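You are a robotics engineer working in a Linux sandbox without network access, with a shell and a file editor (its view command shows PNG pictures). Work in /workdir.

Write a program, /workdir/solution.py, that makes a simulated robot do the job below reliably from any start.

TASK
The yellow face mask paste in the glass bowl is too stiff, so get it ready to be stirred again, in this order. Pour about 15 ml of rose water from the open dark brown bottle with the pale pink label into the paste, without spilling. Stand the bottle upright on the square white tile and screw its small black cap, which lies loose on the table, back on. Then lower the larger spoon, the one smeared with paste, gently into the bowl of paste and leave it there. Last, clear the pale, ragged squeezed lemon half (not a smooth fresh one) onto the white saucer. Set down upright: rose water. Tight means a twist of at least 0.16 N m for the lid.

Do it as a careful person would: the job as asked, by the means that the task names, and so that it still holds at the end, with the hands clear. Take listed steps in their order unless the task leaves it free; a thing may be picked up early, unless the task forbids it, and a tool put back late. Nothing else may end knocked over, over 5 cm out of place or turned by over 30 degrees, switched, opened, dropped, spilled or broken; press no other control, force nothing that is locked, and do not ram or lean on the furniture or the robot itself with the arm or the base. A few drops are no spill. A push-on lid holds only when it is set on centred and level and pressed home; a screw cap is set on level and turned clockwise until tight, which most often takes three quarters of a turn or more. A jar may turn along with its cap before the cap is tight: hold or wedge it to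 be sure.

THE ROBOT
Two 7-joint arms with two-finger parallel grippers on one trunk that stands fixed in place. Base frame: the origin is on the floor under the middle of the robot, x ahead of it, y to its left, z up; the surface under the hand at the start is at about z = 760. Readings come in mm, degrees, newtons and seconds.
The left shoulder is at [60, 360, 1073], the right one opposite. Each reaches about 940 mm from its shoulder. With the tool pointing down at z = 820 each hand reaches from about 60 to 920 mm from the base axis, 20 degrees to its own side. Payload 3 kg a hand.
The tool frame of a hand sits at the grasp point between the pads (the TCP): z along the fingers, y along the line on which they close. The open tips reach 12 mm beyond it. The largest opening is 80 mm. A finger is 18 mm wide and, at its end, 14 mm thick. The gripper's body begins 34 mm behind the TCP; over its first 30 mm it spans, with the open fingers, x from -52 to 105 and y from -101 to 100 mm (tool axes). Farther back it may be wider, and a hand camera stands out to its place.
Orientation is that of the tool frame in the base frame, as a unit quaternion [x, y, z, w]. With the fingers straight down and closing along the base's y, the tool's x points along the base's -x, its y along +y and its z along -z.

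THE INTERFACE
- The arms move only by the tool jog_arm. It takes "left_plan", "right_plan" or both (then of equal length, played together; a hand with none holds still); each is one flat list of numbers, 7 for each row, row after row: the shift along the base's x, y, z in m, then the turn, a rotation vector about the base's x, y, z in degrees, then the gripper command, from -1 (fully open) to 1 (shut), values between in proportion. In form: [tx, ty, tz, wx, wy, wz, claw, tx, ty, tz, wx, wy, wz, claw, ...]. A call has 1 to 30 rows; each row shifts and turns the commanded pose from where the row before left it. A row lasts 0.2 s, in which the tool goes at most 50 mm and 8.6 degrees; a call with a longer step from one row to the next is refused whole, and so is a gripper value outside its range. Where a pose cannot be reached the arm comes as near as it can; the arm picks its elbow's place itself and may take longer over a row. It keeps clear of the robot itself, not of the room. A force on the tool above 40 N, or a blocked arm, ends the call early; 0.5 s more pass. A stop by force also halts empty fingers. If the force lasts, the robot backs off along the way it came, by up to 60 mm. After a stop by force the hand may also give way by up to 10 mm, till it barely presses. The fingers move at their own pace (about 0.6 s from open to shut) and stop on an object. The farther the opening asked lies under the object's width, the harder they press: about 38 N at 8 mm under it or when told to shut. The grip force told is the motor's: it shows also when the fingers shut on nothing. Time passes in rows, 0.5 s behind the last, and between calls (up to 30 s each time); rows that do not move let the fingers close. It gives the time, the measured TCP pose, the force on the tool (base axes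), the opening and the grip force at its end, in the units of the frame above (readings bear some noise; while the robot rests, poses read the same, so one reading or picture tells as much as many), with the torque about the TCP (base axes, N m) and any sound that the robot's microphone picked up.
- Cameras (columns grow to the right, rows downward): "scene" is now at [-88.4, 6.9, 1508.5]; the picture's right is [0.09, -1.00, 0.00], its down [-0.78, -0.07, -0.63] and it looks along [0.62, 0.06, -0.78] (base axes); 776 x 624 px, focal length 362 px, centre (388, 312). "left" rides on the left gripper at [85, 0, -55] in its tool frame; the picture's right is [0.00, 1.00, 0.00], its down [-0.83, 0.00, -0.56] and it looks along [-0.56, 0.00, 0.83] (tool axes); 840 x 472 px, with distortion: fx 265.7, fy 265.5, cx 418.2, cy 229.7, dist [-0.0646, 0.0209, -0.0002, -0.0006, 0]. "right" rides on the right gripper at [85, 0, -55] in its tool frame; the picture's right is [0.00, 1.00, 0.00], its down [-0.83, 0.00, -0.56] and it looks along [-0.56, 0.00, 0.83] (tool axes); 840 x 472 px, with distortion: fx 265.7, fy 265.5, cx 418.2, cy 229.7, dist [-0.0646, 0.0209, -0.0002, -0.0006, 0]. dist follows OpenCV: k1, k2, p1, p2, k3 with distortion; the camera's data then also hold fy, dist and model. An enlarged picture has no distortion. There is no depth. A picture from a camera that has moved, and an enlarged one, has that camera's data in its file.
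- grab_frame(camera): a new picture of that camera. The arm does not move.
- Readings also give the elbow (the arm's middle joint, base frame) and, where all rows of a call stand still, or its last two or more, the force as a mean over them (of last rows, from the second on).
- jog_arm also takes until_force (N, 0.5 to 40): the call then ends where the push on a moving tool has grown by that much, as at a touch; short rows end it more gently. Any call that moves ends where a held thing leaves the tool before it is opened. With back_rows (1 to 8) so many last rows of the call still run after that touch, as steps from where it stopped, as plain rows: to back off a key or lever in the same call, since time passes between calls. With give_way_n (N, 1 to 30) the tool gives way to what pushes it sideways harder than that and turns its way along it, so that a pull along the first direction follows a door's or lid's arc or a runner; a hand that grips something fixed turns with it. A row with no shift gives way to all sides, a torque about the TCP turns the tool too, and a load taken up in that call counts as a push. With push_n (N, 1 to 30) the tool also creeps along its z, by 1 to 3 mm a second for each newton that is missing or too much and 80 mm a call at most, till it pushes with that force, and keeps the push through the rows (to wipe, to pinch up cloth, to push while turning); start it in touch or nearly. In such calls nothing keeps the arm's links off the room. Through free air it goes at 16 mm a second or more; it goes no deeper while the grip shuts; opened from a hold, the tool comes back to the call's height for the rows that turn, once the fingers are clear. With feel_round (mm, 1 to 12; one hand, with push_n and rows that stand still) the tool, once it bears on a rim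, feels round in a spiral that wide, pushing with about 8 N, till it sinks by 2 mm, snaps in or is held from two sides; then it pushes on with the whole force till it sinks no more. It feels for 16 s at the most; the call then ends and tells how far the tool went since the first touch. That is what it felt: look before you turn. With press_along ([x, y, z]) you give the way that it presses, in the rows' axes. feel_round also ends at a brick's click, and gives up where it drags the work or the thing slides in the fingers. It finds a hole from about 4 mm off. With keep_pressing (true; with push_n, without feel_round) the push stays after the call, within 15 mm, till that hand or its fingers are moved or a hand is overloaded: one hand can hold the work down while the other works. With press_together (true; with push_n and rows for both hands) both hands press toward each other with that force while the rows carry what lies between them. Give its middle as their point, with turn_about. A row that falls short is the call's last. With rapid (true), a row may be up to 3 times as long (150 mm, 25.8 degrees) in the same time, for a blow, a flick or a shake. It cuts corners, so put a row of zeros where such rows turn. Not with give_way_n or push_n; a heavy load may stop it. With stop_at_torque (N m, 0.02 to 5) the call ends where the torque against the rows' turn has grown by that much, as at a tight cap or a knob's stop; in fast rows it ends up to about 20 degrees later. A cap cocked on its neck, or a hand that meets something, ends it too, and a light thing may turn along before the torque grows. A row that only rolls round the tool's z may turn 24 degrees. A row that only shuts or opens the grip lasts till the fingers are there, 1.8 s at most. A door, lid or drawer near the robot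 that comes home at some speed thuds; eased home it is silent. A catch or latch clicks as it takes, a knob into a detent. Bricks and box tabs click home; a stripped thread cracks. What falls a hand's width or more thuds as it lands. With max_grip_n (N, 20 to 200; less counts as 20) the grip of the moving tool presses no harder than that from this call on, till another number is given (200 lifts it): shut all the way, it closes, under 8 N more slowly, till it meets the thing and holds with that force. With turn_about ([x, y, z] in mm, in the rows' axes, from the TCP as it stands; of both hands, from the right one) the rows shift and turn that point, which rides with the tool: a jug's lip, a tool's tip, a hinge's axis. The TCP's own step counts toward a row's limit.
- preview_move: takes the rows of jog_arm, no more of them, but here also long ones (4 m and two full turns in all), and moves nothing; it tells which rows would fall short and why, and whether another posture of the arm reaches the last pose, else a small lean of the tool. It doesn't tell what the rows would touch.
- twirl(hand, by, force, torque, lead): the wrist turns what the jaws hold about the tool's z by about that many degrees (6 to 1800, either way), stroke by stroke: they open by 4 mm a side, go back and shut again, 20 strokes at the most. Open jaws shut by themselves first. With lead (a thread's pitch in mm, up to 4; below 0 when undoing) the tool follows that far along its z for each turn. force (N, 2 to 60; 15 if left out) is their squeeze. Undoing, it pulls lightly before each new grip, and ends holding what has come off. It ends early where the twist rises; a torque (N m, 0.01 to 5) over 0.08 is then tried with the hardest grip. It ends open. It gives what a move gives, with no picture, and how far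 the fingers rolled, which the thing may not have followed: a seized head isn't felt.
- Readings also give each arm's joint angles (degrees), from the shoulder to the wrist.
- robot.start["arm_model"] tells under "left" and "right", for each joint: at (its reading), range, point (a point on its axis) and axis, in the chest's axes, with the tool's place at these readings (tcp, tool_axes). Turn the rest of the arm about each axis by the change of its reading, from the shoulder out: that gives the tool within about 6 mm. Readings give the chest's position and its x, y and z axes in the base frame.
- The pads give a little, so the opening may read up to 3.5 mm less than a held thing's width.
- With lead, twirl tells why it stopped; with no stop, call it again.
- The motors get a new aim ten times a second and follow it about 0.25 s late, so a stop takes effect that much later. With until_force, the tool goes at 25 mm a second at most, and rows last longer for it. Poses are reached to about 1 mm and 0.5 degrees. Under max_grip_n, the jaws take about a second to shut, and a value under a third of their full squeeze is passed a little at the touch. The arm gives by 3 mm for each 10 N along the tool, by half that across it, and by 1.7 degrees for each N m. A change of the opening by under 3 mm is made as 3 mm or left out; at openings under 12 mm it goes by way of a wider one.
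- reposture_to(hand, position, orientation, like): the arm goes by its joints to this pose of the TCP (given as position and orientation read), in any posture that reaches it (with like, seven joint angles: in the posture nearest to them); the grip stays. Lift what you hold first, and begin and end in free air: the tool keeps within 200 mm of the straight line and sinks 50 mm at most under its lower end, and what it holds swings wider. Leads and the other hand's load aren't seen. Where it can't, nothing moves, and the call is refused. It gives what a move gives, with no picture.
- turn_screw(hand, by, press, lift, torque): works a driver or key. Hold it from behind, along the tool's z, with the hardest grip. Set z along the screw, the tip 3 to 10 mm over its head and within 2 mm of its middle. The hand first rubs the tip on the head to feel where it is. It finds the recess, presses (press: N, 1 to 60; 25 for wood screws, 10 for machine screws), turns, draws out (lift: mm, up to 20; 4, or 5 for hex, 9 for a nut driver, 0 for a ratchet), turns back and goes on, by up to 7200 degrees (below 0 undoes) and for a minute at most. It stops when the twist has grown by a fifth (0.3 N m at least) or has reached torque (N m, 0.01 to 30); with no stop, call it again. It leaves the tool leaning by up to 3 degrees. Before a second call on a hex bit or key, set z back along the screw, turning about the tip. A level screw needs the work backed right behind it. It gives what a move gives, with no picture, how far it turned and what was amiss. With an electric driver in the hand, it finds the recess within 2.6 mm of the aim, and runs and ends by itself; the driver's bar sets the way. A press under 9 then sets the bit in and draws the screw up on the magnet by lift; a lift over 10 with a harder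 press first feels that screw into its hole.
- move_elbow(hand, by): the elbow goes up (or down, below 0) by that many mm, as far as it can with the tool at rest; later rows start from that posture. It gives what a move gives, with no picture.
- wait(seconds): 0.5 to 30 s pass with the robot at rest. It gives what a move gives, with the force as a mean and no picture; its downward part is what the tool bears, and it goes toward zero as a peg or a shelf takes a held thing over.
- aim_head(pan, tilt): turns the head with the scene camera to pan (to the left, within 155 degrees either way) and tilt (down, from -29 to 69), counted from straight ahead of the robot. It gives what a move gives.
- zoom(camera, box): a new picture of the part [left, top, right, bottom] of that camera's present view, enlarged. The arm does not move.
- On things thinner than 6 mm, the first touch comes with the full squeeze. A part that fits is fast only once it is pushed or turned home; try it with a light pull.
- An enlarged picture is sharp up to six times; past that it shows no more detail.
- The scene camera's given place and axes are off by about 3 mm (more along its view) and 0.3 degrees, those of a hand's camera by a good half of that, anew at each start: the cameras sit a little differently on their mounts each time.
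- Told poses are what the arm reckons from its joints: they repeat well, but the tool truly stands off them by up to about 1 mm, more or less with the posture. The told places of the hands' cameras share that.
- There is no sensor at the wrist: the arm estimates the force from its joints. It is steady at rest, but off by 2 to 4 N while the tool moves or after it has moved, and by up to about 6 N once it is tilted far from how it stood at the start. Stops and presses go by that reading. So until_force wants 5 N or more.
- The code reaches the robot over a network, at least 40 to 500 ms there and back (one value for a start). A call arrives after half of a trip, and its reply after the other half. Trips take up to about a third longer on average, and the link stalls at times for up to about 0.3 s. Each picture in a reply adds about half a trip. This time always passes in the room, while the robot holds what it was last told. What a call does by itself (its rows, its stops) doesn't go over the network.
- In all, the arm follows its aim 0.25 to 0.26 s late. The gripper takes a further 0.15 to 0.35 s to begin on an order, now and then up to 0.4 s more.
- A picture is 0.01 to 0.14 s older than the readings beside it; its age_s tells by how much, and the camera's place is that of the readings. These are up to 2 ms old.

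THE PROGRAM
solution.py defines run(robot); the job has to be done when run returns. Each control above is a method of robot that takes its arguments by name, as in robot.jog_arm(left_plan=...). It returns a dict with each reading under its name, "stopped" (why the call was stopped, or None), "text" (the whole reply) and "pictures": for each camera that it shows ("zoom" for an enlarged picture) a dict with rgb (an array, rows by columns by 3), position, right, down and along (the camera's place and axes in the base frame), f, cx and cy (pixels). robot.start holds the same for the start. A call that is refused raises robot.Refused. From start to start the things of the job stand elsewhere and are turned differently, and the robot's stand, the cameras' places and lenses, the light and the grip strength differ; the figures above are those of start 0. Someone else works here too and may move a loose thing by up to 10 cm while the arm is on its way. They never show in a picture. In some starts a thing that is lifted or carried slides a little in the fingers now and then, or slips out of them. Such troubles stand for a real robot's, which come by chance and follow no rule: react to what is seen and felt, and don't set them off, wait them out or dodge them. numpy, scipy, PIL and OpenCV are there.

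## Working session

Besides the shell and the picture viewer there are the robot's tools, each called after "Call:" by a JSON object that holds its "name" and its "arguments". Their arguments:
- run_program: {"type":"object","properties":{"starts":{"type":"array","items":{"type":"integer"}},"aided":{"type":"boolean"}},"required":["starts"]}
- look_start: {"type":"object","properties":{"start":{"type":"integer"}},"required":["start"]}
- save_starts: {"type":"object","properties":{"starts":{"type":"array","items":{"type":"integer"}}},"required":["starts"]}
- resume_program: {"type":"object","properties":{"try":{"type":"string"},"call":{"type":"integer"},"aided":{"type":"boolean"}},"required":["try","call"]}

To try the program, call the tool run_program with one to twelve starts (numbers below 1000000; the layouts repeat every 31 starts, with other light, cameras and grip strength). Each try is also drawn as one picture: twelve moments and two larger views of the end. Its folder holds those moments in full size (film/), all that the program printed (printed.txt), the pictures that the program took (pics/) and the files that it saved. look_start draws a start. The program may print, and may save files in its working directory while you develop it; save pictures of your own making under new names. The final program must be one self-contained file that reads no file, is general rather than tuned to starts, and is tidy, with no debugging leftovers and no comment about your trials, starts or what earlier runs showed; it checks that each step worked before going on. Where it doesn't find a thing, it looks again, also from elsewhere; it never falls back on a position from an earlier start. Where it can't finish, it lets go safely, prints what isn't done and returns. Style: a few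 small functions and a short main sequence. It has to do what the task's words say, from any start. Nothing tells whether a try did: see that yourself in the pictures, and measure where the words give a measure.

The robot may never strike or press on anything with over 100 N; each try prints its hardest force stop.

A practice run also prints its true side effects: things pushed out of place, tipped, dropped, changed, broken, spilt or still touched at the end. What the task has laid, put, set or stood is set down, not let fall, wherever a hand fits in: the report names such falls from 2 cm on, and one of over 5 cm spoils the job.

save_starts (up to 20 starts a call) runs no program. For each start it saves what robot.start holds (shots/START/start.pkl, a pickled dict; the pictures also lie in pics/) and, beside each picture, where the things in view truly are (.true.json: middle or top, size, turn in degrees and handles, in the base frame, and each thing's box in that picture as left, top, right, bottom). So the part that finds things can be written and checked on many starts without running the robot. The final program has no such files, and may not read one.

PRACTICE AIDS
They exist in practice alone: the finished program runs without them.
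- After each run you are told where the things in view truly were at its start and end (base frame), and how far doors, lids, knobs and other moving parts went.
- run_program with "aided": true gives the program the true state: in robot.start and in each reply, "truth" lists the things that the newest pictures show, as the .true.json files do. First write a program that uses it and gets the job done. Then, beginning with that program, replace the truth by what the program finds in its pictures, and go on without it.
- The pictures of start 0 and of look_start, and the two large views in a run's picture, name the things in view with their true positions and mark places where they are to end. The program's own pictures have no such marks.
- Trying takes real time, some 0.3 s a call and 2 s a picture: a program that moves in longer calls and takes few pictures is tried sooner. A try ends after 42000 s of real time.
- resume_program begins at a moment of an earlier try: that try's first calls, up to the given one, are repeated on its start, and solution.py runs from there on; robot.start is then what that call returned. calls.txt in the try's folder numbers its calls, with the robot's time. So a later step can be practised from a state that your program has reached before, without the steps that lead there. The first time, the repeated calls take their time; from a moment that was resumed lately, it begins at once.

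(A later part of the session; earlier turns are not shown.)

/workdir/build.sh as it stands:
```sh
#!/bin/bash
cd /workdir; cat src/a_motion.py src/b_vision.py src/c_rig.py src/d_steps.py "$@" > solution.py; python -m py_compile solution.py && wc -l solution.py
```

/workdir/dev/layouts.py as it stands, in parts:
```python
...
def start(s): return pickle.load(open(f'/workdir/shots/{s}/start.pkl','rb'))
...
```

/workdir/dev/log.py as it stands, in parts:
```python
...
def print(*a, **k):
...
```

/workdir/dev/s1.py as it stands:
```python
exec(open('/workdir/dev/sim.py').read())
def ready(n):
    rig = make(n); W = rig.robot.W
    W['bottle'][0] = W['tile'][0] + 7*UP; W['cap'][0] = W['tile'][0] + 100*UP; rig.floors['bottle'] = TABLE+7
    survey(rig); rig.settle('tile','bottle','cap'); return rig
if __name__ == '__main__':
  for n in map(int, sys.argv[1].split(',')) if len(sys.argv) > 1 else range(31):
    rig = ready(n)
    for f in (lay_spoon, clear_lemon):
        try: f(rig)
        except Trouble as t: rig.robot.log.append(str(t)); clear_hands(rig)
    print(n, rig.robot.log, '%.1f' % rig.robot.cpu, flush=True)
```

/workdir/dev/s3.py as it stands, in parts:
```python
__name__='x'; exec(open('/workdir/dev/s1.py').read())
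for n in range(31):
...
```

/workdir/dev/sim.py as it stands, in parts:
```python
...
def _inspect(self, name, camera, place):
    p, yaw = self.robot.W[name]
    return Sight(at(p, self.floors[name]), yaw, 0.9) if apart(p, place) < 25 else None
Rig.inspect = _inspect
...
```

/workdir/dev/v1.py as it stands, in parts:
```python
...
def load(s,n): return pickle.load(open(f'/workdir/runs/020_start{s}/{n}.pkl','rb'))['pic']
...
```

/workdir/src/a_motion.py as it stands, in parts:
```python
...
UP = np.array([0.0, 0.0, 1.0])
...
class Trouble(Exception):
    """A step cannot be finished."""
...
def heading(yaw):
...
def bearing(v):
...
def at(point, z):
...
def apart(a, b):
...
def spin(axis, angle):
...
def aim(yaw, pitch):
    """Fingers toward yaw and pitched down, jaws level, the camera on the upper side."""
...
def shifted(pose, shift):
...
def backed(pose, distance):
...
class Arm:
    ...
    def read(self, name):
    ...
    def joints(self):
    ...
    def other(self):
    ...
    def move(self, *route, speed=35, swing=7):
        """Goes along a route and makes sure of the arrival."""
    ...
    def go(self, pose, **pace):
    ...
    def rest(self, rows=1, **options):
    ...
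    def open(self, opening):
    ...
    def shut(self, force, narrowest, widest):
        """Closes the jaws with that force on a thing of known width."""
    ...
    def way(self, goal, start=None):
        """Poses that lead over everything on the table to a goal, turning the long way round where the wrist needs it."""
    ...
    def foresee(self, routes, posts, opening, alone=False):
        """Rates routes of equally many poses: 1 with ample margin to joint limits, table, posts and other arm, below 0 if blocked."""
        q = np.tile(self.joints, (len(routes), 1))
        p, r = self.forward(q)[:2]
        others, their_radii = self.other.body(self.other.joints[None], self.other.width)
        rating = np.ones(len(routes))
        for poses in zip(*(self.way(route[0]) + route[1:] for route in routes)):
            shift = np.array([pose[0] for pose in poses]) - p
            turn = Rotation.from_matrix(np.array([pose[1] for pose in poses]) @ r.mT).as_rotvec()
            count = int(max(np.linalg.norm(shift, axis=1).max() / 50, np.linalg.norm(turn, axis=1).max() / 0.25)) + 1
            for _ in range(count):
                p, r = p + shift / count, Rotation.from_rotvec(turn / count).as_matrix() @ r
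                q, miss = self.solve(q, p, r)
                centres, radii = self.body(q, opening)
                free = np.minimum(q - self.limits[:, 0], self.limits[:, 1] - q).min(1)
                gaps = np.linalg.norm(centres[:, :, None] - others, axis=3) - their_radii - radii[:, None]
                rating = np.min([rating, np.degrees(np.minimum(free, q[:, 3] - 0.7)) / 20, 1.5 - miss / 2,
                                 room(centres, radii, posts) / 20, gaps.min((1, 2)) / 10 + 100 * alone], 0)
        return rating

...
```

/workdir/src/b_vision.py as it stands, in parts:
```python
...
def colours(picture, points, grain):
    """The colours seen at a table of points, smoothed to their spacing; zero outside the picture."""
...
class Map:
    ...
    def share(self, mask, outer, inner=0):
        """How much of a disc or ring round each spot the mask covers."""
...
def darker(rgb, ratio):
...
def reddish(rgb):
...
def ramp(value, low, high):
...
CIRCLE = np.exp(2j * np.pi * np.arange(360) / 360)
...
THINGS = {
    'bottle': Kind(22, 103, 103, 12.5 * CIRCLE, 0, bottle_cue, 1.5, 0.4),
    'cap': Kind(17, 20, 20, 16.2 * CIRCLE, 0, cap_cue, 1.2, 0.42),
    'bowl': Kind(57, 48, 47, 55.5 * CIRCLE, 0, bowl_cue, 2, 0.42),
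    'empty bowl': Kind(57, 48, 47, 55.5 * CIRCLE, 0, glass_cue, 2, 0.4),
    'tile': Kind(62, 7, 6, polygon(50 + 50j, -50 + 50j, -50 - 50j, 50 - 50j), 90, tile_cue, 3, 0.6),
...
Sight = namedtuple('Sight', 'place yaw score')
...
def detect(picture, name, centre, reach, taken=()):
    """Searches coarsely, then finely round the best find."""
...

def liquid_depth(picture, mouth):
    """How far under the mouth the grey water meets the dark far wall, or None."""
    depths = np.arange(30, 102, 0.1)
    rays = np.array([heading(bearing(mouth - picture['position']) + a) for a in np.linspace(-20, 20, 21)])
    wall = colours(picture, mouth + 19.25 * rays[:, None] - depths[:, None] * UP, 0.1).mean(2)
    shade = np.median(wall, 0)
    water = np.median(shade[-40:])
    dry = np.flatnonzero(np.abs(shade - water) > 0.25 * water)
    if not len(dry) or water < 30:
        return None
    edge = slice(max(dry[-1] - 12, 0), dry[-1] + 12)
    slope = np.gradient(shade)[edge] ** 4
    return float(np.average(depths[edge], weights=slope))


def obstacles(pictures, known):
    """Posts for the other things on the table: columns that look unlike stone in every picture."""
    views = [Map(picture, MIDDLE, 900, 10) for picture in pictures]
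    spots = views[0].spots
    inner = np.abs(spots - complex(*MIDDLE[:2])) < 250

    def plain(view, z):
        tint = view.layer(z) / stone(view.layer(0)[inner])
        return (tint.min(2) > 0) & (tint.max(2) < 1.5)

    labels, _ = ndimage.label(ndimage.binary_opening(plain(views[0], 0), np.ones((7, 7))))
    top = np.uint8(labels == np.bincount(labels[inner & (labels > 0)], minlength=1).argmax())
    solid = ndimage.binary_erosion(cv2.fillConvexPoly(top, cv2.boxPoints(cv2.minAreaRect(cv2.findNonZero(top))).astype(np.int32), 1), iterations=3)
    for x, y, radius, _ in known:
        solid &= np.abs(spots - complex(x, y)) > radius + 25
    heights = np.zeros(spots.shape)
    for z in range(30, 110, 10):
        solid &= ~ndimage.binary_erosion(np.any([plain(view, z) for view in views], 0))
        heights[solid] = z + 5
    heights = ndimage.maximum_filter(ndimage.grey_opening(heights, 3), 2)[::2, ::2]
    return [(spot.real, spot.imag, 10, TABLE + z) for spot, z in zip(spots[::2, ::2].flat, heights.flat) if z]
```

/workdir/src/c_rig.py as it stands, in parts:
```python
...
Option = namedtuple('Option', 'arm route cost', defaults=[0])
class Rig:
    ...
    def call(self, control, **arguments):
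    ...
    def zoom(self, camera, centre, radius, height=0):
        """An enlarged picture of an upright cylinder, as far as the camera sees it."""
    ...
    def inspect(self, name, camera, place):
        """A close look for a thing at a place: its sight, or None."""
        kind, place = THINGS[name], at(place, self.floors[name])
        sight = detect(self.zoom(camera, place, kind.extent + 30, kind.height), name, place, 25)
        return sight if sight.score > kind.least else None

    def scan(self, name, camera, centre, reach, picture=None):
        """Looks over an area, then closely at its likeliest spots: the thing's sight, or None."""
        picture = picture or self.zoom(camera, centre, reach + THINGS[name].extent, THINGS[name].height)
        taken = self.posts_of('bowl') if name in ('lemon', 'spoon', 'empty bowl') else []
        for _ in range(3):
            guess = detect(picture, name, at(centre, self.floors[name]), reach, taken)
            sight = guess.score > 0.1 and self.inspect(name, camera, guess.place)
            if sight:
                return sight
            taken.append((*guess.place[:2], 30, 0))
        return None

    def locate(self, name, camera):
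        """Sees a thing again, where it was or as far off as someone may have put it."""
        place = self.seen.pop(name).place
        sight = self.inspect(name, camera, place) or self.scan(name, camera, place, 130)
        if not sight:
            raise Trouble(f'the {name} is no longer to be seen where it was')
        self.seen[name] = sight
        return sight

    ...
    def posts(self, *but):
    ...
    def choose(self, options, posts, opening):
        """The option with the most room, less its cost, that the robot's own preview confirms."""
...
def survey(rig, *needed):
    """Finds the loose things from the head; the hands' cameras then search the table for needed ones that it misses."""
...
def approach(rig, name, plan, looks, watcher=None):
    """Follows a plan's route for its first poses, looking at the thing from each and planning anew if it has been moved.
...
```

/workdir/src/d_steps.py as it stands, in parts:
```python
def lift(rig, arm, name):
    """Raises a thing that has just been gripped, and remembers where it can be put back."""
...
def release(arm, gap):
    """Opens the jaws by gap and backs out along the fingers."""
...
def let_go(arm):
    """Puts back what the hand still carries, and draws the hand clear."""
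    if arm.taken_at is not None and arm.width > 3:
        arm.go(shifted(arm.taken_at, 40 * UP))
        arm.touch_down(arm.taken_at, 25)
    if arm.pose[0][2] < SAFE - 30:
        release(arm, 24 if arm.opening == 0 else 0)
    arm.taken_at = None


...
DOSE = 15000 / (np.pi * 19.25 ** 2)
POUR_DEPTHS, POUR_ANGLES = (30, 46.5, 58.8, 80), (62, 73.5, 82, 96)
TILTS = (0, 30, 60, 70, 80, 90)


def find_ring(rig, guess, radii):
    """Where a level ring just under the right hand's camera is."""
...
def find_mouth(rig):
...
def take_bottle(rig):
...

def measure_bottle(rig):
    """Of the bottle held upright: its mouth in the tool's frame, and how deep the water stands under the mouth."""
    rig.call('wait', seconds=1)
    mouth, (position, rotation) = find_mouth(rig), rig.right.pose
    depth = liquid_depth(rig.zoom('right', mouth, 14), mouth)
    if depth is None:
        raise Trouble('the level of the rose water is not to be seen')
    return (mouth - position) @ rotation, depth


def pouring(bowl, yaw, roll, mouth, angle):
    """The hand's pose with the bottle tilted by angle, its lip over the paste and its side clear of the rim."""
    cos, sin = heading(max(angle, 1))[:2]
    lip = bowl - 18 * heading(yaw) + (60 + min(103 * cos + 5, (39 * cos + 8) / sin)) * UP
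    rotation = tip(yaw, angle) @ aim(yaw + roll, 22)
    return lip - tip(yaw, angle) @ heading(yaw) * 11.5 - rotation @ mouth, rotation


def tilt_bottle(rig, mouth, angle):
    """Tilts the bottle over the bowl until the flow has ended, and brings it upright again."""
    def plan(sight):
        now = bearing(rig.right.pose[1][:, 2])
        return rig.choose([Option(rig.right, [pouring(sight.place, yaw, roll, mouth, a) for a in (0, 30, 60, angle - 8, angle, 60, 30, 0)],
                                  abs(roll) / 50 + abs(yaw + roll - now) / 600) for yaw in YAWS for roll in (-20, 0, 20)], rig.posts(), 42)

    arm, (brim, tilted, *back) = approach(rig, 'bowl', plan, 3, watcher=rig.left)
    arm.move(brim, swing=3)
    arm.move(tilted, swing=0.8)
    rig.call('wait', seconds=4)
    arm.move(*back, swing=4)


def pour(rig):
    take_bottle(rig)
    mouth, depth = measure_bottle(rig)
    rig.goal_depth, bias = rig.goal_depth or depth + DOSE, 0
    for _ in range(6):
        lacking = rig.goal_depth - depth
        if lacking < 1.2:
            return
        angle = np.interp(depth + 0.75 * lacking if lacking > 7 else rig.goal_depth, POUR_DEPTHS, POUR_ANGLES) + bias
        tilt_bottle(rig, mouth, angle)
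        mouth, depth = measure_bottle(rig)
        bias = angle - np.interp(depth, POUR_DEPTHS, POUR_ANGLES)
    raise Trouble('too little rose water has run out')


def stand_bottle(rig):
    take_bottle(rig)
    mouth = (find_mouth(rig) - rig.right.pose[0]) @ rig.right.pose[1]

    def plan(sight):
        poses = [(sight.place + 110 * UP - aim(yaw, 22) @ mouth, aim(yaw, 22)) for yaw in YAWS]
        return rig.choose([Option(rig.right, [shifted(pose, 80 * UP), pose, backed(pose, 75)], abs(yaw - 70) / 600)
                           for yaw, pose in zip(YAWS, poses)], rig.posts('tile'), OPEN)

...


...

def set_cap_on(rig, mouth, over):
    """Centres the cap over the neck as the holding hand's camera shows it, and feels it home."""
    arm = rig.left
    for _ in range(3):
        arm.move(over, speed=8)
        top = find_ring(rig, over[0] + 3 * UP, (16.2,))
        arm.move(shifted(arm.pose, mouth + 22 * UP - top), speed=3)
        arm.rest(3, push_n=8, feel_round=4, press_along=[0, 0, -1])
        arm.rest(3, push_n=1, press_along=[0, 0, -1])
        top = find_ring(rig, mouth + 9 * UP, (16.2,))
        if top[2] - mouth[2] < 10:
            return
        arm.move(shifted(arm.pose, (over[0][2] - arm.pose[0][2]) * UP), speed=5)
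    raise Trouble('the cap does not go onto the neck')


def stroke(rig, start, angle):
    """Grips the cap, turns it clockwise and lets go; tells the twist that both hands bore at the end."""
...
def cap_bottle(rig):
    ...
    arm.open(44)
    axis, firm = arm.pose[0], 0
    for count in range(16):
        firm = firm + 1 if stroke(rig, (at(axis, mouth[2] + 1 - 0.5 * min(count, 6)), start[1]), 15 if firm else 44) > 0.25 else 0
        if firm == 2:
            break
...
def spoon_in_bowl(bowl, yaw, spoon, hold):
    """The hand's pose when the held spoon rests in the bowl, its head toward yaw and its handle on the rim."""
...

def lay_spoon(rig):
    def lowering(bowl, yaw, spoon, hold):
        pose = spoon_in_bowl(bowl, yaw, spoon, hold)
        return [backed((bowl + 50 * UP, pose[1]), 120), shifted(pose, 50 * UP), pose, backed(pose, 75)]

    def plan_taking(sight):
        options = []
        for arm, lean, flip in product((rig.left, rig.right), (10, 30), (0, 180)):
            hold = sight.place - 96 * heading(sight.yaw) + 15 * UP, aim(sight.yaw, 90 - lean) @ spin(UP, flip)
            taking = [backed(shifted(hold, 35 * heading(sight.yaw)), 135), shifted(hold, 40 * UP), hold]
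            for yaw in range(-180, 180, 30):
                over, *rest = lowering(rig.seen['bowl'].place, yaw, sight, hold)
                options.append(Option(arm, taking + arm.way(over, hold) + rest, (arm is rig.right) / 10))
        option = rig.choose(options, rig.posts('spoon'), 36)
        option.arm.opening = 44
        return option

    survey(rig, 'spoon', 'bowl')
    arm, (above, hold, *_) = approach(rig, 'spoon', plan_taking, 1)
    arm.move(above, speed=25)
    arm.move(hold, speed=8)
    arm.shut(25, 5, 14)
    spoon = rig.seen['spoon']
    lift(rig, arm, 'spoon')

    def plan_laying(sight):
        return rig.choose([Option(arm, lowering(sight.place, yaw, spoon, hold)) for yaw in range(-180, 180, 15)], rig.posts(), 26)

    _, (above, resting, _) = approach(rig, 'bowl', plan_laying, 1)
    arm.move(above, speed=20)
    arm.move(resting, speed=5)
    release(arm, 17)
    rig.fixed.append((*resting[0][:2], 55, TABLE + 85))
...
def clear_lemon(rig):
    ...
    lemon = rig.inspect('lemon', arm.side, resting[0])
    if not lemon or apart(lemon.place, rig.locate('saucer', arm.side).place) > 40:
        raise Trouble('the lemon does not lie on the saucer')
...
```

View /workdir/m1.png

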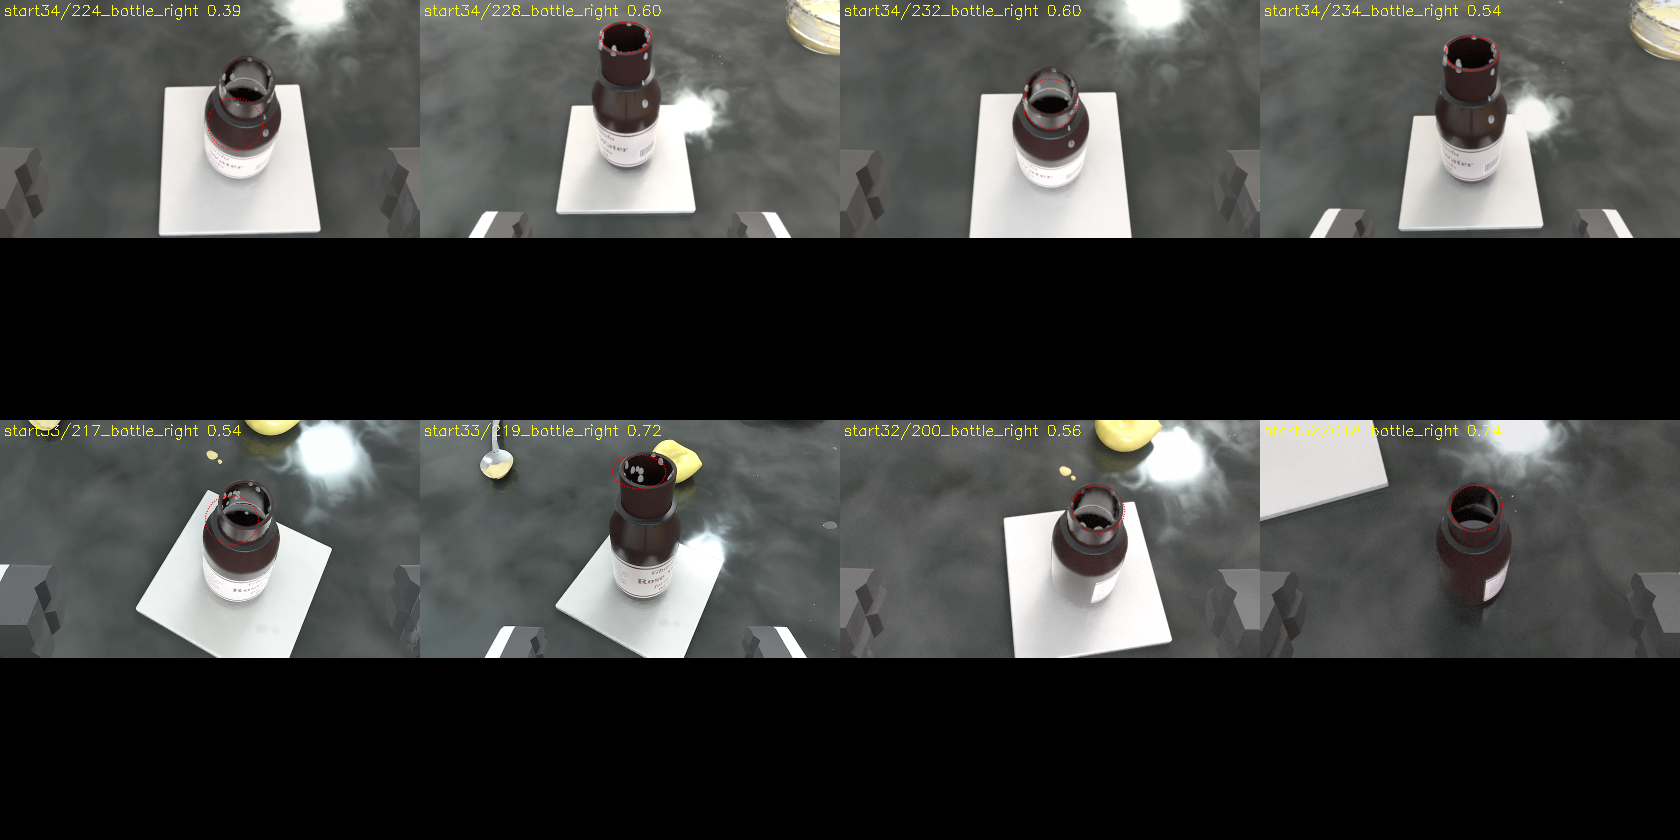

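```bash
cd /workdir && cat > dev/d4.py <<'EOF'
import pickle,glob,sys
for f in ('a_motion','b_vision'): exec(open(f'/workdir/src/{f}.py').read())
data=[]
for f in sorted(glob.glob('runs/02*/*_bottle_*.pkl')):
    d=pickle.load(open(f,'rb'))
    if d.get('name')=='bottle' and d['reach']<30 and 'rose water bottle' in d['truth']:
        t=d['truth']['rose water bottle']
        if t['foot_top_z'][0]<770 and 'cap' in d['truth'] and d['truth']['cap']['centre'][2]>850 and apart(d['truth']['cap']['centre'],t['centre'])<10: continue
        data.append((f,d['pic'],d['centre'],np.array(t['centre'])))
print(len(data))
def mk(pw,top,mouth):
    def cue(view):
        def glass(z, radius):
            layer = view.layer(z)
            return view.share(np.maximum(reddish(layer) * darker(layer, 1.5), darker(layer, 0.5)), radius)
        body = [view.share(np.maximum(reddish(layer), ~darker(layer, 1.8)), 21) for layer in map(view.layer, (2, 35))]
        return ramp(np.prod(body, 0) * (glass(66, 20) * glass(80, 14) * np.maximum(glass(103, 13),mouth)) ** pw, 0, top)
    return cue
for key in [(0.5,0.4,0),(0.5,0.25,0),(0.5,0.3,0.4),(0.5,0.2,0.3)]:
    THINGS['bottle']=THINGS['bottle']._replace(cue=mk(*key)); out=[]; false=[]; sc=[]
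    for f,p,c,t in data:
        s=detect(p,'bottle',c,25)
        if apart(c,t)<25:
            sc.append(s.score)
            if apart(s.place,t)>(4 if 'right' in f else 14) or s.score<0.5: out.append('%s %.0f/%.2f'%(f[14:-4],apart(s.place,t),s.score))
        else: false.append(round(s.score,2))
    print(key,out,'min %.2f'%min(sc),false)
EOF
python dev/d4.py; cat dev/v1.py
```

```text
64
(0.5, 0.4, 0) ['31/111_bottle_right 10/0.57', '31/144_bottle_right 10/0.54', '31/178_bottle_right 10/0.56', '31/211_bottle_right 11/0.54', '33/018_bottle_right 4/0.79', '33/020_bottle_right 5/0.88', '33/098_bottle_right 5/0.58', '33/129_bottle_right 9/0.56', '33/131_bottle_right 9/0.59', '33/133_bottle_right 12/0.53', '33/137_bottle_right 5/0.57', '33/140_bottle_right 5/0.55', '33/142_bottle_right 15/0.64', '33/146_bottle_right 5/0.56', '33/177_bottle_right 5/0.58', '33/208_bottle_right 9/0.55', '33/210_bottle_right 5/0.53', '33/212_bottle_right 14/0.63', '33/216_bottle_right 5/0.57', '32/182_bottle_scene 23/0.61', '33/018_bottle_right 4/0.78', '33/020_bottle_right 5/0.88', '33/217_bottle_right 4/0.56', '33/219_bottle_right 6/0.73', '34/203_bottle_scene 18/0.66', '34/224_bottle_right 12/0.49', '34/226_bottle_right 18/0.41', '34/232_bottle_right 6/0.59'] min 0.41 []
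(0.5, 0.25, 0) ['31/111_bottle_right 10/0.57', '31/144_bottle_right 10/0.54', '31/178_bottle_right 10/0.56', '31/211_bottle_right 11/0.54', '33/018_bottle_right 4/0.79', '33/020_bottle_right 5/0.88', '33/098_bottle_right 5/0.58', '33/129_bottle_right 9/0.56', '33/131_bottle_right 9/0.59', '33/133_bottle_right 12/0.53', '33/137_bottle_right 5/0.57', '33/140_bottle_right 5/0.55', '33/142_bottle_right 15/0.64', '33/146_bottle_right 5/0.56', '33/177_bottle_right 5/0.58', '33/208_bottle_right 9/0.55', '33/210_bottle_right 5/0.53', '33/212_bottle_right 14/0.63', '33/216_bottle_right 5/0.57', '32/182_bottle_scene 23/0.61', '33/018_bottle_right 4/0.78', '33/020_bottle_right 5/0.88', '33/217_bottle_right 4/0.56', '33/219_bottle_right 6/0.73', '34/203_bottle_scene 18/0.66', '34/224_bottle_right 23/0.41', '34/226_bottle_right 18/0.41', '34/232_bottle_right 6/0.59'] min 0.41 []
(0.5, 0.3, 0.4) ['31/111_bottle_right 10/0.57', '31/144_bottle_right 10/0.54', '31/178_bottle_right 10/0.56', '31/211_bottle_right 11/0.54', '33/018_bottle_right 4/0.79', '33/020_bottle_right 5/0.88', '33/098_bottle_right 5/0.58', '33/129_bottle_right 9/0.56', '33/131_bottle_right 9/0.59', '33/133_bottle_right 12/0.53', '33/137_bottle_right 5/0.57', '33/140_bottle_right 5/0.55', '33/142_bottle_right 15/0.64', '33/146_bottle_right 5/0.56', '33/177_bottle_right 5/0.58', '33/208_bottle_right 9/0.55', '33/210_bottle_right 5/0.53', '33/212_bottle_right 14/0.63', '33/216_bottle_right 5/0.57', '32/182_bottle_scene 23/0.61', '33/018_bottle_right 4/0.78', '33/020_bottle_right 5/0.88', '33/217_bottle_right 4/0.56', '33/219_bottle_right 6/0.73', '34/203_bottle_scene 18/0.66', '34/224_bottle_right 23/0.41', '34/226_bottle_right 18/0.41', '34/232_bottle_right 6/0.59'] min 0.41 []
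(0.5, 0.2, 0.3) ['31/111_bottle_right 10/0.57', '31/144_bottle_right 10/0.54', '31/178_bottle_right 10/0.56', '31/211_bottle_right 11/0.54', '33/018_bottle_right 4/0.79', '33/020_bottle_right 5/0.88', '33/098_bottle_right 5/0.58', '33/129_bottle_right 9/0.56', '33/131_bottle_right 9/0.59', '33/133_bottle_right 12/0.53', '33/137_bottle_right 5/0.57', '33/140_bottle_right 5/0.55', '33/142_bottle_right 15/0.64', '33/146_bottle_right 5/0.56', '33/177_bottle_right 5/0.58', '33/208_bottle_right 9/0.55', '33/210_bottle_right 5/0.53', '33/212_bottle_right 14/0.63', '33/216_bottle_right 5/0.57', '32/182_bottle_scene 23/0.61', '33/018_bottle_right 4/0.78', '33/020_bottle_right 5/0.88', '33/217_bottle_right 4/0.56', '33/219_bottle_right 6/0.73', '34/203_bottle_scene 18/0.66', '34/224_bottle_right 23/0.41', '34/226_bottle_right 18/0.41', '34/232_bottle_right 6/0.59'] min 0.41 []
exec(open('/workdir/dev/off.py').read()); exec(open('/workdir/src/b_vision.py').read())
import pickle,warnings
def load(s,n): return pickle.load(open(f'/workdir/runs/020_start{s}/{n}.pkl','rb'))['pic']
names=sys.argv[2:] or list(THINGS)
for pn in sys.argv[1].split(','):
  for name in names:
    t=time.time(); out=[]
    for s in range(31,43):
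        W,P=world(s-31); true=W[name]+(61*heading(W['syaw']) if name=='spoon' else 0)
        pic=load(s,pn); taken=[(*W['bowl'][:2],70,0)] if name=='lemon' else []
        r=detect(pic,name,at(true,760),30,taken)
        r2=detect(pic,name,np.array([640,0,760.]),600,taken+[(*true[:2],60,0)])
        e=apart(r.place,true)
        uv=project(pic,at(true,790)); vis=(uv>20).all() and (uv<np.array(pic['rgb'].shape[1::-1])-20).all()
        out.append(('%3.0f %.2f'%(e,r.score) if vis else '   -    ')+'/%.2f'%r2.score+('%+3.0f'%((r.yaw-W['syaw']+180)%360-180) if name=='spoon' else ''))
    print('%-5s %-6s'%(pn,name),'|'.join(out),'%.1fs'%((time.time()-t)/24))
```

```bash
cd /workdir && cat > dev/d5.py <<'EOF'
import pickle,glob,sys
for f in ('a_motion','b_vision'): exec(open(f'/workdir/src/{f}.py').read())
data=[]
for f in sorted(glob.glob('runs/02[2-9]*/*_bottle_*.pkl')):
    d=pickle.load(open(f,'rb'))
    if d.get('name')=='bottle' and d['reach']<30 and 'rose water bottle' in d['truth']:
        t=d['truth']['rose water bottle']
        if 'cap' in d['truth'] and d['truth']['cap']['centre'][2]>850 and apart(d['truth']['cap']['centre'],t['centre'])<10: continue
        p=d['pic']
        if 'right' in f:
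            err=[np.array([float(x) for x in l.split('[')[1].split(']')[0].split()]) for l in open(f.rsplit('/',1)[0]+'/log.txt') if 'camera error' in l][1]
            p=dict(p,position=p['position']+Rotation.from_quat(d['state']['right_orientation']).as_matrix()@err)
        data.append((f,p,d['centre'],np.array(t['centre'])))
print([d[0][14:20]+d[0][28] for d in data])
K=THINGS['bottle']
for radii,grain in [((12.5,),1.5),((12.5,),1),((11.5,13.55),1.5),((11.5,13.55),1),((11.5,13.55),0.7),((13.55,),1),((11.5,),1)]:
    THINGS['bottle']=K._replace(outline=np.outer(radii,CIRCLE),grain=grain); out=[]
    for f,p,c,t in data:
        s=detect(p,'bottle',c,25); out.append('%2.0f/%.2f'%(apart(s.place,t),s.score))
    print('%-20s'%str((radii,grain)),*out)
EOF
python dev/d5.py
```

```text
['32/006s', '32/018r', '32/020r', '32/182s', '32/200r', '32/202r', '33/006s', '33/018r', '33/020r', '33/199s', '33/217r', '33/219r', '34/006s', '34/020r', '34/022r', '34/203s', '34/224r', '34/226r', '34/228r', '34/232r', '34/234r', '35/006s', '35/018r', '35/020r', '35/046s', '35/058r', '35/060r', '35/086s', '35/098r', '35/100r', '35/126s', '35/138r', '35/140r']
((12.5,), 1.5)        3/0.72  1/0.74  1/0.83 23/0.61  2/0.56  2/0.78 10/0.73  1/0.79  1/0.88 11/0.61  6/0.54  2/0.72  7/0.84  1/0.84  1/0.77 18/0.66 23/0.39 18/0.41  2/0.60  6/0.60  1/0.53 10/0.66  1/0.78  0/0.70 10/0.69  1/0.78  1/0.69 10/0.68  1/0.78  1/0.70 10/0.70  1/0.78  0/0.70
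((12.5,), 1)          4/0.79  1/0.75  1/0.83  4/0.76  2/0.63  2/0.76  9/0.79  1/0.79  1/0.90 11/0.57  6/0.57  2/0.80  7/0.83  1/0.85  1/0.82 18/0.62  1/0.66  1/0.64  2/0.64  7/0.58  1/0.61  9/0.72  1/0.82  1/0.71 10/0.72  1/0.80  1/0.71  9/0.73  1/0.81  1/0.72 10/0.75  1/0.80  1/0.73
((11.5, 13.55), 1.5)  4/0.68  1/0.66  1/0.74 23/0.50  2/0.41  1/0.65 10/0.67  1/0.71  1/0.79 11/0.50  7/0.46  1/0.65  6/0.80  1/0.75  1/0.73 19/0.55 13/0.42 14/0.37  1/0.54  1/0.46  0/0.53  9/0.61  0/0.71  0/0.65  9/0.63  0/0.71  1/0.66  9/0.63  0/0.71  0/0.67  9/0.63  0/0.71  0/0.66
((11.5, 13.55), 1)    4/0.75  0/0.68  1/0.78  4/0.60  9/0.48  1/0.65 10/0.70  1/0.73  1/0.83 11/0.48 10/0.47  1/0.76  6/0.84  1/0.77  1/0.78 18/0.53  0/0.50 12/0.46  1/0.60  0/0.54  0/0.59  9/0.62  0/0.75  0/0.68  9/0.67  0/0.75  1/0.68  9/0.66  0/0.76  0/0.69  9/0.67  0/0.76  0/0.69
((11.5, 13.55), 0.7)  4/0.77  0/0.67  1/0.80  4/0.65  9/0.48  1/0.68 10/0.75  1/0.79  1/0.86 11/0.43 10/0.47  1/0.80  6/0.87  1/0.81  1/0.82 19/0.48 11/0.47 11/0.46  1/0.65  0/0.55  0/0.65  9/0.64  1/0.77  0/0.71  9/0.70  0/0.78  1/0.70  9/0.68  0/0.78  0/0.72  9/0.70  0/0.78  1/0.72
((13.55,), 1)        25/0.48  1/0.55  1/0.66  4/0.65  7/0.60  1/0.71 12/0.48  0/0.67  0/0.73 11/0.53  6/0.64  1/0.81  7/0.74  6/0.68  1/0.64 18/0.55 18/0.47 18/0.48  1/0.60  6/0.61  0/0.58  8/0.43  0/0.65  3/0.49  9/0.48  0/0.68  3/0.50  9/0.48  0/0.66  3/0.49  9/0.49  0/0.67  1/0.49
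((11.5,), 1)          4/0.91  0/0.84  1/0.97  4/0.56  3/0.57  1/0.61 10/0.92  1/0.88  1/0.98 12/0.47 13/0.61  1/0.72  6/0.96  1/0.92  1/0.95 19/0.57 11/0.51 11/0.53  2/0.62  2/0.65  0/0.62  9/0.88  0/0.86  0/0.92  9/0.89  0/0.84  1/0.93  9/0.88  0/0.85  0/0.93  9/0.89  0/0.85  1/0.93
```

```bash
cd /workdir && python - <<'EOF'
import re
def sub(path, old, new):
    s = open(path).read(); assert s.count(old) == 1, (path, old, s.count(old)); open(path, 'w').write(s.replace(old, new))
A, B, C, D = ('src/%s.py' % n for n in ('a_motion', 'b_vision', 'c_rig', 'd_steps'))
sub(B, "bottle_cue, 1.5, 0.4)", "bottle_cue, 1, 0.4)")
s = open(B).read(); i = s.index('def liquid_depth'); j = s.index('def obstacles')
s = s[:i] + '''def liquid_depth(picture, mouth):
    """How far under the mouth the grey water meets the dark far wall; not a number if that is not seen."""
    depths = np.arange(30, 100, 0.1)
    rays = np.array([heading(bearing(mouth - picture['position']) + a) for a in range(-40, 41)])
    wall = ndimage.gaussian_filter(colours(picture, mouth + 19.25 * rays[:, None] - depths[:, None] * UP, 0.1).mean(2), 2)
    water = np.median(wall[:, -40:])
    edges = [depths[dry][-1] for dry in wall < 0.65 * water if dry.any()]
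    return np.median(edges) if len(edges) > 30 and water > 30 else np.nan


''' + s[j:]
open(B, 'w').write(s)
sub(A, "gaps = np.linalg.norm(centres[:, :, None] - others, axis=3) - their_radii - radii[:, None]",
       "gaps = np.linalg.norm(centres[:, :, None] - others, axis=3) - padded - padded[:, None]")
sub(A, "        others, their_radii = self.other.body(self.other.joints[None], self.other.width)\n        rating = np.ones(len(routes))",
       "        others, radii = self.other.body(self.other.joints[None], self.other.width)\n        rating, padded = np.ones(len(routes)), radii + 20 * (radii > 40)")
sub(C, '''        """A close look for a thing at a place: its sight, or None."""
        kind, place = THINGS[name], at(place, self.floors[name])
        sight = detect(self.zoom(camera, place, kind.extent + 30, kind.height), name, place, 25)
        return sight if sight.score > kind.least else None
''', '''        """A close look for a thing at a place."""
        kind, place = THINGS[name], at(place, self.floors[name])
        return detect(self.zoom(camera, place, kind.extent + 30, kind.height), name, place, 25)
''')
sub(C, '''            sight = guess.score > 0.1 and self.inspect(name, camera, guess.place)
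            if sight:
                return sight
''', '''            sight = self.inspect(name, camera, guess.place) if guess.score > 0.1 else guess
            if sight.score > THINGS[name].least:
                return sight
''')
sub(C, '''        """Sees a thing again, where it was or as far off as someone may have put it."""
        place = self.seen.pop(name).place
        sight = self.inspect(name, camera, place) or self.scan(name, camera, place, 130)
''', '''        """Sees a thing again: where it was, even if half hidden, or as far off as someone may have put it."""
        place = self.seen.pop(name).place
        sight = self.inspect(name, camera, place)
        if sight.score < THINGS[name].least * (0.55 if apart(sight.place, place) < 4 else 1):
            sight = self.scan(name, camera, place, 130)
''')
EOF
cat > dev/d6.py <<'EOF'
import pickle,glob,sys
for f in ('a_motion','b_vision'): exec(open(f'/workdir/src/{f}.py').read())
for g in sys.argv[1:]:
  out=[]
  for f in sorted(glob.glob(g+'/*_depth.pkl')):
    D=pickle.load(open(f,'rb')); p=dict(D['pic'])
    err=[np.array([float(x) for x in l.split('[')[1].split(']')[0].split()]) for l in open(g+'/log.txt') if 'camera error' in l][1]
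    p['position']=p['position']+Rotation.from_quat(D['state']['right_orientation']).as_matrix()@err
    out.append('%.1f'%liquid_depth(p,D['mouth']))
  print(g,*out)
EOF
python dev/d6.py runs/022_start3?
```

```text
runs/022_start32 57.6 60.9 62.8 64.0 69.1 74.4 75.2 82.3 87.9
runs/022_start33 46.2 49.5 49.3 53.8 58.8 61.8 64.7 69.6 78.1 82.1
runs/022_start34 50.7 52.1 54.7 57.7 66.3 68.7 71.8 76.2 81.4 nan
runs/022_start35 49.2 49.3 49.4 49.3
```

```bash
cd /workdir && python - <<'EOF'
def sub(path, old, new):
    s = open(path).read(); assert s.count(old) == 1, (path, old, s.count(old)); open(path, 'w').write(s.replace(old, new))
def swap(path, a, b, new):
    s = open(path).read(); i = s.index(a); j = s.index(b, i); open(path, 'w').write(s[:i] + new + s[j:])
D = 'src/d_steps.py'
sub(D, '''POUR_DEPTHS, POUR_ANGLES = (30, 46.5, 58.8, 80), (62, 73.5, 82, 96)
TILTS = (0, 30, 60, 70, 80, 90)
''', '')
swap(D, 'def measure_bottle', 'def pouring', '''def measure_bottle(rig):
    """Of the bottle held upright: its mouth in the tool's frame, and how deep the settled water stands under the mouth."""
    rig.call('wait', seconds=5)
    mouth, (position, rotation) = find_mouth(rig), rig.right.pose
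    depth = np.mean([liquid_depth(rig.zoom('right', mouth, 14), mouth) for _ in range(3)])
    if np.isnan(depth):
        raise Trouble('the level of the rose water is not to be seen')
    return (mouth - position) @ rotation, depth


def draining(depth):
    """The tilt at which the bottle runs down to that depth."""
    return 53.5 + depth / 2.3


''')
swap(D, 'def pour(rig)', 'def stand_bottle', '''def pour(rig):
    """Pours in portions, each aimed by what the one before has taken out of the bottle."""
    take_bottle(rig)
    mouth, depth = measure_bottle(rig)
    rig.goal_depth, bias = rig.goal_depth or depth + DOSE, 0
    for _ in range(7):
        lacking = rig.goal_depth - depth
        if lacking < 1.2:
            return
        angle = draining(depth + (0.7 if lacking > 8 else 1) * lacking) + bias
        tilt_bottle(rig, mouth, angle)
        mouth, depth = measure_bottle(rig)
        bias = 0.3 * bias + 0.7 * (angle - draining(depth))
    raise Trouble('too little rose water has run out')


''')
sub(D, "rig.call('wait', seconds=4)", "rig.call('wait', seconds=5)")
swap(D, 'def set_cap_on', 'def stroke', '''def set_cap_on(rig, mouth, over):
    """Centres the cap over the neck as the holding hand's camera shows it and presses it on, feeling round if it catches."""
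    arm = rig.left
    for feeling in ({}, {}, {'feel_round': 3}):
        arm.move(over, speed=8)
        top = find_ring(rig, over[0] + 3 * UP, (16.2,))
        arm.move(shifted(arm.pose, mouth + 22 * UP - top), speed=3)
        arm.rest(12, push_n=7, press_along=[0, 0, -1], **feeling)
        arm.rest(3, push_n=1, press_along=[0, 0, -1])
        if find_ring(rig, mouth + 9 * UP, (16.2,))[2] - mouth[2] < 10:
            return
        arm.move(shifted(arm.pose, (over[0][2] - arm.pose[0][2]) * UP), speed=5)
    raise Trouble('the cap does not go onto the neck')


''')
sub(D, '''    axis, firm = arm.pose[0], 0
    for count in range(16):
        firm = firm + 1 if stroke(rig, (at(axis, mouth[2] + 1 - 0.5 * min(count, 6)), start[1]), 15 if firm else 44) > 0.25 else 0
''', '''    firm = 0
    for count in range(16):
        twist = stroke(rig, shifted(start, (1 - 0.5 * min(count, 6)) * UP), 15 if firm else 44)
        firm = firm + 1 if twist > 0.25 else 0
''')
sub(D, "release(arm, 24 if arm.opening == 0 else 0)", "release(arm, 24)")
swap(D, 'def lay_spoon', '    def plan_laying', '''def lay_spoon(rig):
    def lowering(bowl, yaw, spoon, hold):
        pose = spoon_in_bowl(bowl, yaw, spoon, hold)
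        return [shifted(pose, 70 * UP), pose, backed(pose, 75)]

    def plan_taking(sight):
        options = []
        for arm, pitch, flip in product((rig.left, rig.right), (45, 52, 60, 80, 100, 115), (0, 180)):
            hold = sight.place - 96 * heading(sight.yaw) + 15 * UP, aim(sight.yaw, pitch) @ spin(UP, flip)
            taking = [backed(shifted(hold, 30 * heading(sight.yaw)), 125), shifted(hold, 40 * UP), hold]
            for yaw in range(-180, 180, 20):
                over, *rest = lowering(rig.seen['bowl'].place, yaw, sight, hold)
                options.append(Option(arm, taking + arm.way(over, hold) + rest, abs(pitch - 75) / 150))
        option = rig.choose(options, rig.posts('spoon'), 36)
        option.arm.opening = 44
        return option

    survey(rig, 'spoon', 'bowl')
    rig.left.go(shifted(rig.left.home, (-80, 220, 30)))
    arm, (above, hold, *_) = approach(rig, 'spoon', plan_taking, 1)
    arm.move(above, speed=25)
    arm.move(hold, speed=8)
    arm.shut(25, 5, 14)
    spoon = rig.seen['spoon']
    lift(rig, arm, 'spoon')

''')
sub(D, '''    _, (above, resting, _) = approach(rig, 'bowl', plan_laying, 1)
    arm.move(above, speed=20)
    arm.move(resting, speed=5)
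''', '''    _, (resting, _) = approach(rig, 'bowl', plan_laying, 1)
    arm.move(shifted(resting, 25 * UP), speed=12)
    arm.move(resting, speed=4)
''')
sub(D, "for yaw in range(-180, 180, 15)], rig.posts(), 26)", "for yaw in range(-180, 180, 10)], rig.posts(), 26)")
sub(D, "    if not lemon or apart(", "    if lemon.score < 0.4 or apart(")
sub('dev/sim.py', "if apart(p, place) < 25 else None", "if apart(p, place) < 25 else Sight(place, 0, 0)")
sub('dev/s1.py', "rig.robot.cpu", "getattr(rig.robot, 'cpu', 0)")
EOF
time python dev/s1.py | sed 's/lay_spoon.plan_//g; s/clear_lemon.plan_/L/g'
```

```text
0 ['taking:r0.59', 'laying:r0.59', 'Ltaking:l1.00', 'Llaying:l1.00'] 2.4
1 ['taking:l0.44', 'laying:l0.50', 'Ltaking:l0.92', 'Llaying:l0.92'] 2.3
2 ['taking:r1.00', 'laying:r0.99', 'Ltaking:l1.00', 'Llaying:l1.00'] 2.5
3 ['taking:r1.00', 'laying:r1.00', 'Ltaking:l1.00', 'Llaying:l1.00'] 2.6
4 ['taking:l1.00', 'laying:l0.99', 'Ltaking:NONE', 'there is no free way for the hand'] 2.5
5 ['taking:l1.00', 'laying:l0.99', 'Ltaking:l1.00', 'Llaying:l1.00'] 2.6
6 ['taking:r0.89', 'laying:r1.00', 'Ltaking:l1.00', 'Llaying:l1.00'] 2.5
7 ['taking:r0.72', 'laying:r0.72', 'REPOSTURE right', 'Ltaking:l1.00', 'Llaying:l1.00'] 2.5
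8 ['taking:l1.00', 'laying:l0.99', 'Ltaking:l1.00', 'Llaying:l1.00'] 2.5
9 ['taking:l0.63', 'laying:l0.69', 'Ltaking:l1.00', 'Llaying:l1.00'] 2.5
10 ['taking:r1.00', 'laying:r1.00', 'Ltaking:l1.00', 'Llaying:l1.00'] 2.4
11 ['taking:l1.00', 'laying:l0.98', 'Ltaking:l1.00', 'Llaying:l1.00'] 2.2
12 ['taking:r1.00', 'laying:r0.99', 'REPOSTURE right', 'Ltaking:l1.00', 'Llaying:l1.00'] 2.2
13 ['taking:l1.00', 'laying:l1.00', 'Ltaking:NONE', 'there is no free way for the hand'] 2.2
14 ['taking:r1.00', 'laying:r1.00', 'Ltaking:l1.00', 'Llaying:l1.00'] 2.1
15 ['taking:r0.68', 'laying:r0.75', 'Ltaking:l1.00', 'Llaying:l1.00'] 2.2
16 ['taking:r1.00', 'laying:r0.99', 'Ltaking:l0.85', 'Llaying:l0.85'] 2.5
17 ['taking:r0.91', 'laying:r0.99', 'Ltaking:l1.00', 'Llaying:l1.00'] 2.4
18 ['taking:r1.00', 'laying:r1.00', 'Ltaking:l1.00', 'Llaying:l1.00'] 2.6
19 ['taking:r0.98', 'laying:r1.00', 'Ltaking:l1.00', 'Llaying:l1.00'] 2.5
20 ['taking:r1.00', 'laying:r1.00', 'REPOSTURE right', 'Ltaking:l1.00', 'Llaying:l1.00'] 2.4
21 ['taking:r1.00', 'laying:r1.00', 'Ltaking:l1.00', 'Llaying:l1.00'] 2.6
22 ['taking:r1.00', 'laying:r1.00', 'Ltaking:l1.00', 'Llaying:l1.00'] 2.4
23 ['taking:r1.00', 'laying:r0.98', 'Ltaking:l0.15', 'Llaying:l0.15'] 2.1
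24 ['taking:r1.00', 'laying:r0.99', 'REPOSTURE right', 'Ltaking:l1.00', 'Llaying:l1.00'] 2.1
25 ['taking:r1.00', 'laying:r1.00', 'Ltaking:l1.00', 'Llaying:l1.00'] 2.1
26 ['taking:l0.87', 'laying:l0.90', 'REPOSTURE left', 'Ltaking:l0.58', 'Llaying:l0.59'] 2.3
27 ['taking:r1.00', 'laying:r1.00', 'Ltaking:l1.00', 'Llaying:l1.00'] 2.5
28 ['taking:r1.00', 'laying:r0.99', 'REPOSTURE right', 'Ltaking:NONE', 'there is no free way for the hand'] 2.2
29 ['taking:r1.00', 'laying:r1.00', 'Ltaking:l1.00', 'Llaying:l1.00'] 2.4
30 ['taking:r1.00', 'laying:r1.00', 'Ltaking:l1.00', 'Llaying:l1.00'] 2.5
real	2m13.396s
user	2m5.152s
sys	0m6.207s
```

```bash
cd /workdir && cat > dev/s4.py <<'EOF'
__name__='x'; exec(open('/workdir/dev/s1.py').read())
for n in (4,13,23,26,28):
    rig = ready(n); lay_spoon(rig); survey(rig); L = rig.seen['lemon'].place; S = rig.seen['saucer'].place; print(n, L, S)
    for arm in (rig.left, rig.right):
      for pitch in (50, 60):
        yaws = range(-180,180,15)
        a = arm.foresee([[backed(h,140), backed(h,60), h] for h in [(L+17*UP, aim(y,pitch)) for y in yaws]], rig.posts('lemon','saucer'), 80)
        for off in (0,15):
            b = arm.foresee([[backed(h,110), shifted(h,40*UP), h] for h in [(S+22*UP-off*heading(y), aim(y,pitch)) for y in yaws]], rig.posts('lemon','saucer'), 80)
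            print('  ', arm.side, pitch, off, 'take', [y for y,r in zip(yaws,a) if r>0.5], 'lay', [(y,round(float(r),1)) for y,r in zip(yaws,b) if r>0.1])
EOF
python dev/s4.py
```

```text
4 [718. 125. 760.] [949. 341. 760.]
   left 50 0 take [-120, -105, -90, -75, -60, -15, 0] lay []
   left 50 15 take [-120, -105, -90, -75, -60, -15, 0] lay [(-15, 0.4), (0, 0.4), (15, 0.3)]
   left 60 0 take [-120, -105, -90, -75, -30, -15, 60] lay []
   left 60 15 take [-120, -105, -90, -75, -30, -15, 60] lay []
   right 50 0 take [-15, 0] lay []
   right 50 15 take [-15, 0] lay []
   right 60 0 take [-15] lay []
   right 60 15 take [-15] lay []
13 [718. 125. 760.] [877.  80. 760.]
   left 50 0 take [] lay [(-60, 0.2), (15, 0.5)]
   left 50 15 take [] lay [(-60, 0.5), (15, 0.9), (30, 0.2)]
   left 60 0 take [] lay [(-30, 0.6), (-15, 0.6), (0, 0.5)]
   left 60 15 take [] lay [(-60, 0.2), (-30, 0.5), (-15, 0.6), (0, 0.9), (15, 0.6)]
   right 50 0 take [] lay []
   right 50 15 take [] lay []
   right 60 0 take [] lay []
   right 60 15 take [] lay []
23 [718.  75. 760.] [911. 164. 760.]
   left 50 0 take [-120, -105, -90, -75, -60, -30, -15, 0, 15, 30, 45, 60, 75] lay [(-30, 0.3), (-15, 0.7), (0, 0.6), (15, 0.3)]
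   left 50 15 take [-120, -105, -90, -75, -60, -30, -15, 0, 15, 30, 45, 60, 75] lay [(-45, 0.6), (-30, 0.2), (-15, 1.0), (0, 1.0), (15, 0.7), (30, 0.1)]
   left 60 0 take [-120, -105, -90, -75, -60, -15, 0, 15, 30, 45, 60, 75] lay [(-15, 0.2)]
   left 60 15 take [-120, -105, -90, -75, -60, -15, 0, 15, 30, 45, 60, 75] lay [(-30, 0.1), (-15, 0.8), (0, 0.7), (15, 0.4)]
   right 50 0 take [-45, -30, -15, 0, 15, 30, 45, 75, 90, 105] lay []
   right 50 15 take [-45, -30, -15, 0, 15, 30, 45, 75, 90, 105] lay []
   right 60 0 take [-45, -30, -15, 0, 15, 30, 45, 90, 105] lay []
   right 60 15 take [-45, -30, -15, 0, 15, 30, 45, 90, 105] lay []
26 [668. 125. 760.] [923. 356. 760.]
   left 50 0 take [-75, -60, -15, 0, 15, 30, 45] lay [(-15, 0.4), (0, 0.9), (15, 0.8), (30, 0.6)]
   left 50 15 take [-75, -60, -15, 0, 15, 30, 45] lay [(-45, 0.4), (-15, 0.4), (0, 1.0), (15, 1.0), (30, 1.0), (45, 0.4)]
   left 60 0 take [-75, -60, -15, 0, 15, 30, 45] lay [(-15, 0.3), (0, 0.6), (15, 0.5), (30, 0.2)]
   left 60 15 take [-75, -60, -15, 0, 15, 30, 45] lay [(-15, 0.2), (0, 1.0), (15, 1.0), (30, 0.7)]
   right 50 0 take [-45, -30, -15, 0, 15, 30, 45] lay []
   right 50 15 take [-45, -30, -15, 0, 15, 30, 45] lay []
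   right 60 0 take [-45, -30, -15, 0, 15, 30, 45] lay []
   right 60 15 take [-45, -30, -15, 0, 15, 30, 45] lay []
28 [668. -25. 760.] [885.   9. 760.]
   left 50 0 take [-120, -105, -90, -75, -45, -15, 0, 15, 30] lay []
   left 50 15 take [-120, -105, -90, -75, -45, -15, 0, 15, 30] lay [(-30, 0.3), (-15, 0.2)]
   left 60 0 take [-135, -120, -105, -90, -75, -30, -15, 0, 15, 30] lay []
   left 60 15 take [-135, -120, -105, -90, -75, -30, -15, 0, 15, 30] lay []
   right 50 0 take [-75, -60, -45, -30, -15, 0, 15] lay []
   right 50 15 take [-75, -60, -45, -30, -15, 0, 15] lay []
   right 60 0 take [-75, -60, -45, -30, -15, 0, 15, 30, 90, 105] lay []
   right 60 15 take [-75, -60, -45, -30, -15, 0, 15, 30, 90, 105] lay []
```

```bash
cd /workdir && grep -l -i lemon dev/e*.py dev/x*.py dev/p*.py dev/g*.py; ls runs/*/ | grep -i lemon | sed 's/^[0-9]*_//' | sort | uniq -c; ls runs/020_start31 | head -30; python dev/d3.py runs/022_start3{2,3,4,5}/013_lemon_scene.pkl
```

```text
dev/e1.py
dev/e2.py
dev/x4.py
      1 l_lemon.pkl
      1 lemon_held.pkl
      1 lemon_left.pkl
      1 lemon_over.pkl
     31 lemon_scene.pkl
      1 lemon_top.pkl
      1 lemon_topz.pkl
      1 lz_lemon.pkl
      2 z_lemon.pkl
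all.pkl
calls.txt
film
film.png
full.pkl
lhome.pkl
pics
printed.txt
rhome.pkl
rmid.pkl
solution.py
z0.pkl
z1.pkl
z2.pkl
z3.pkl
z4.pkl
z5.pklTraceback (most recent call last):
  File "/workdir/dev/d3.py", line 5, in <module>
    D=pickle.load(open(f,'rb')); p=dict(D['pic']); im=np.ascontiguousarray(((p['rgb']/255.)**0.7*255).astype(np.uint8))
                  ~~~~^^^^^^^^
FileNotFoundError: [Errno 2] No such file or directory: 'runs/022_start34/013_lemon_scene.pkl'
```

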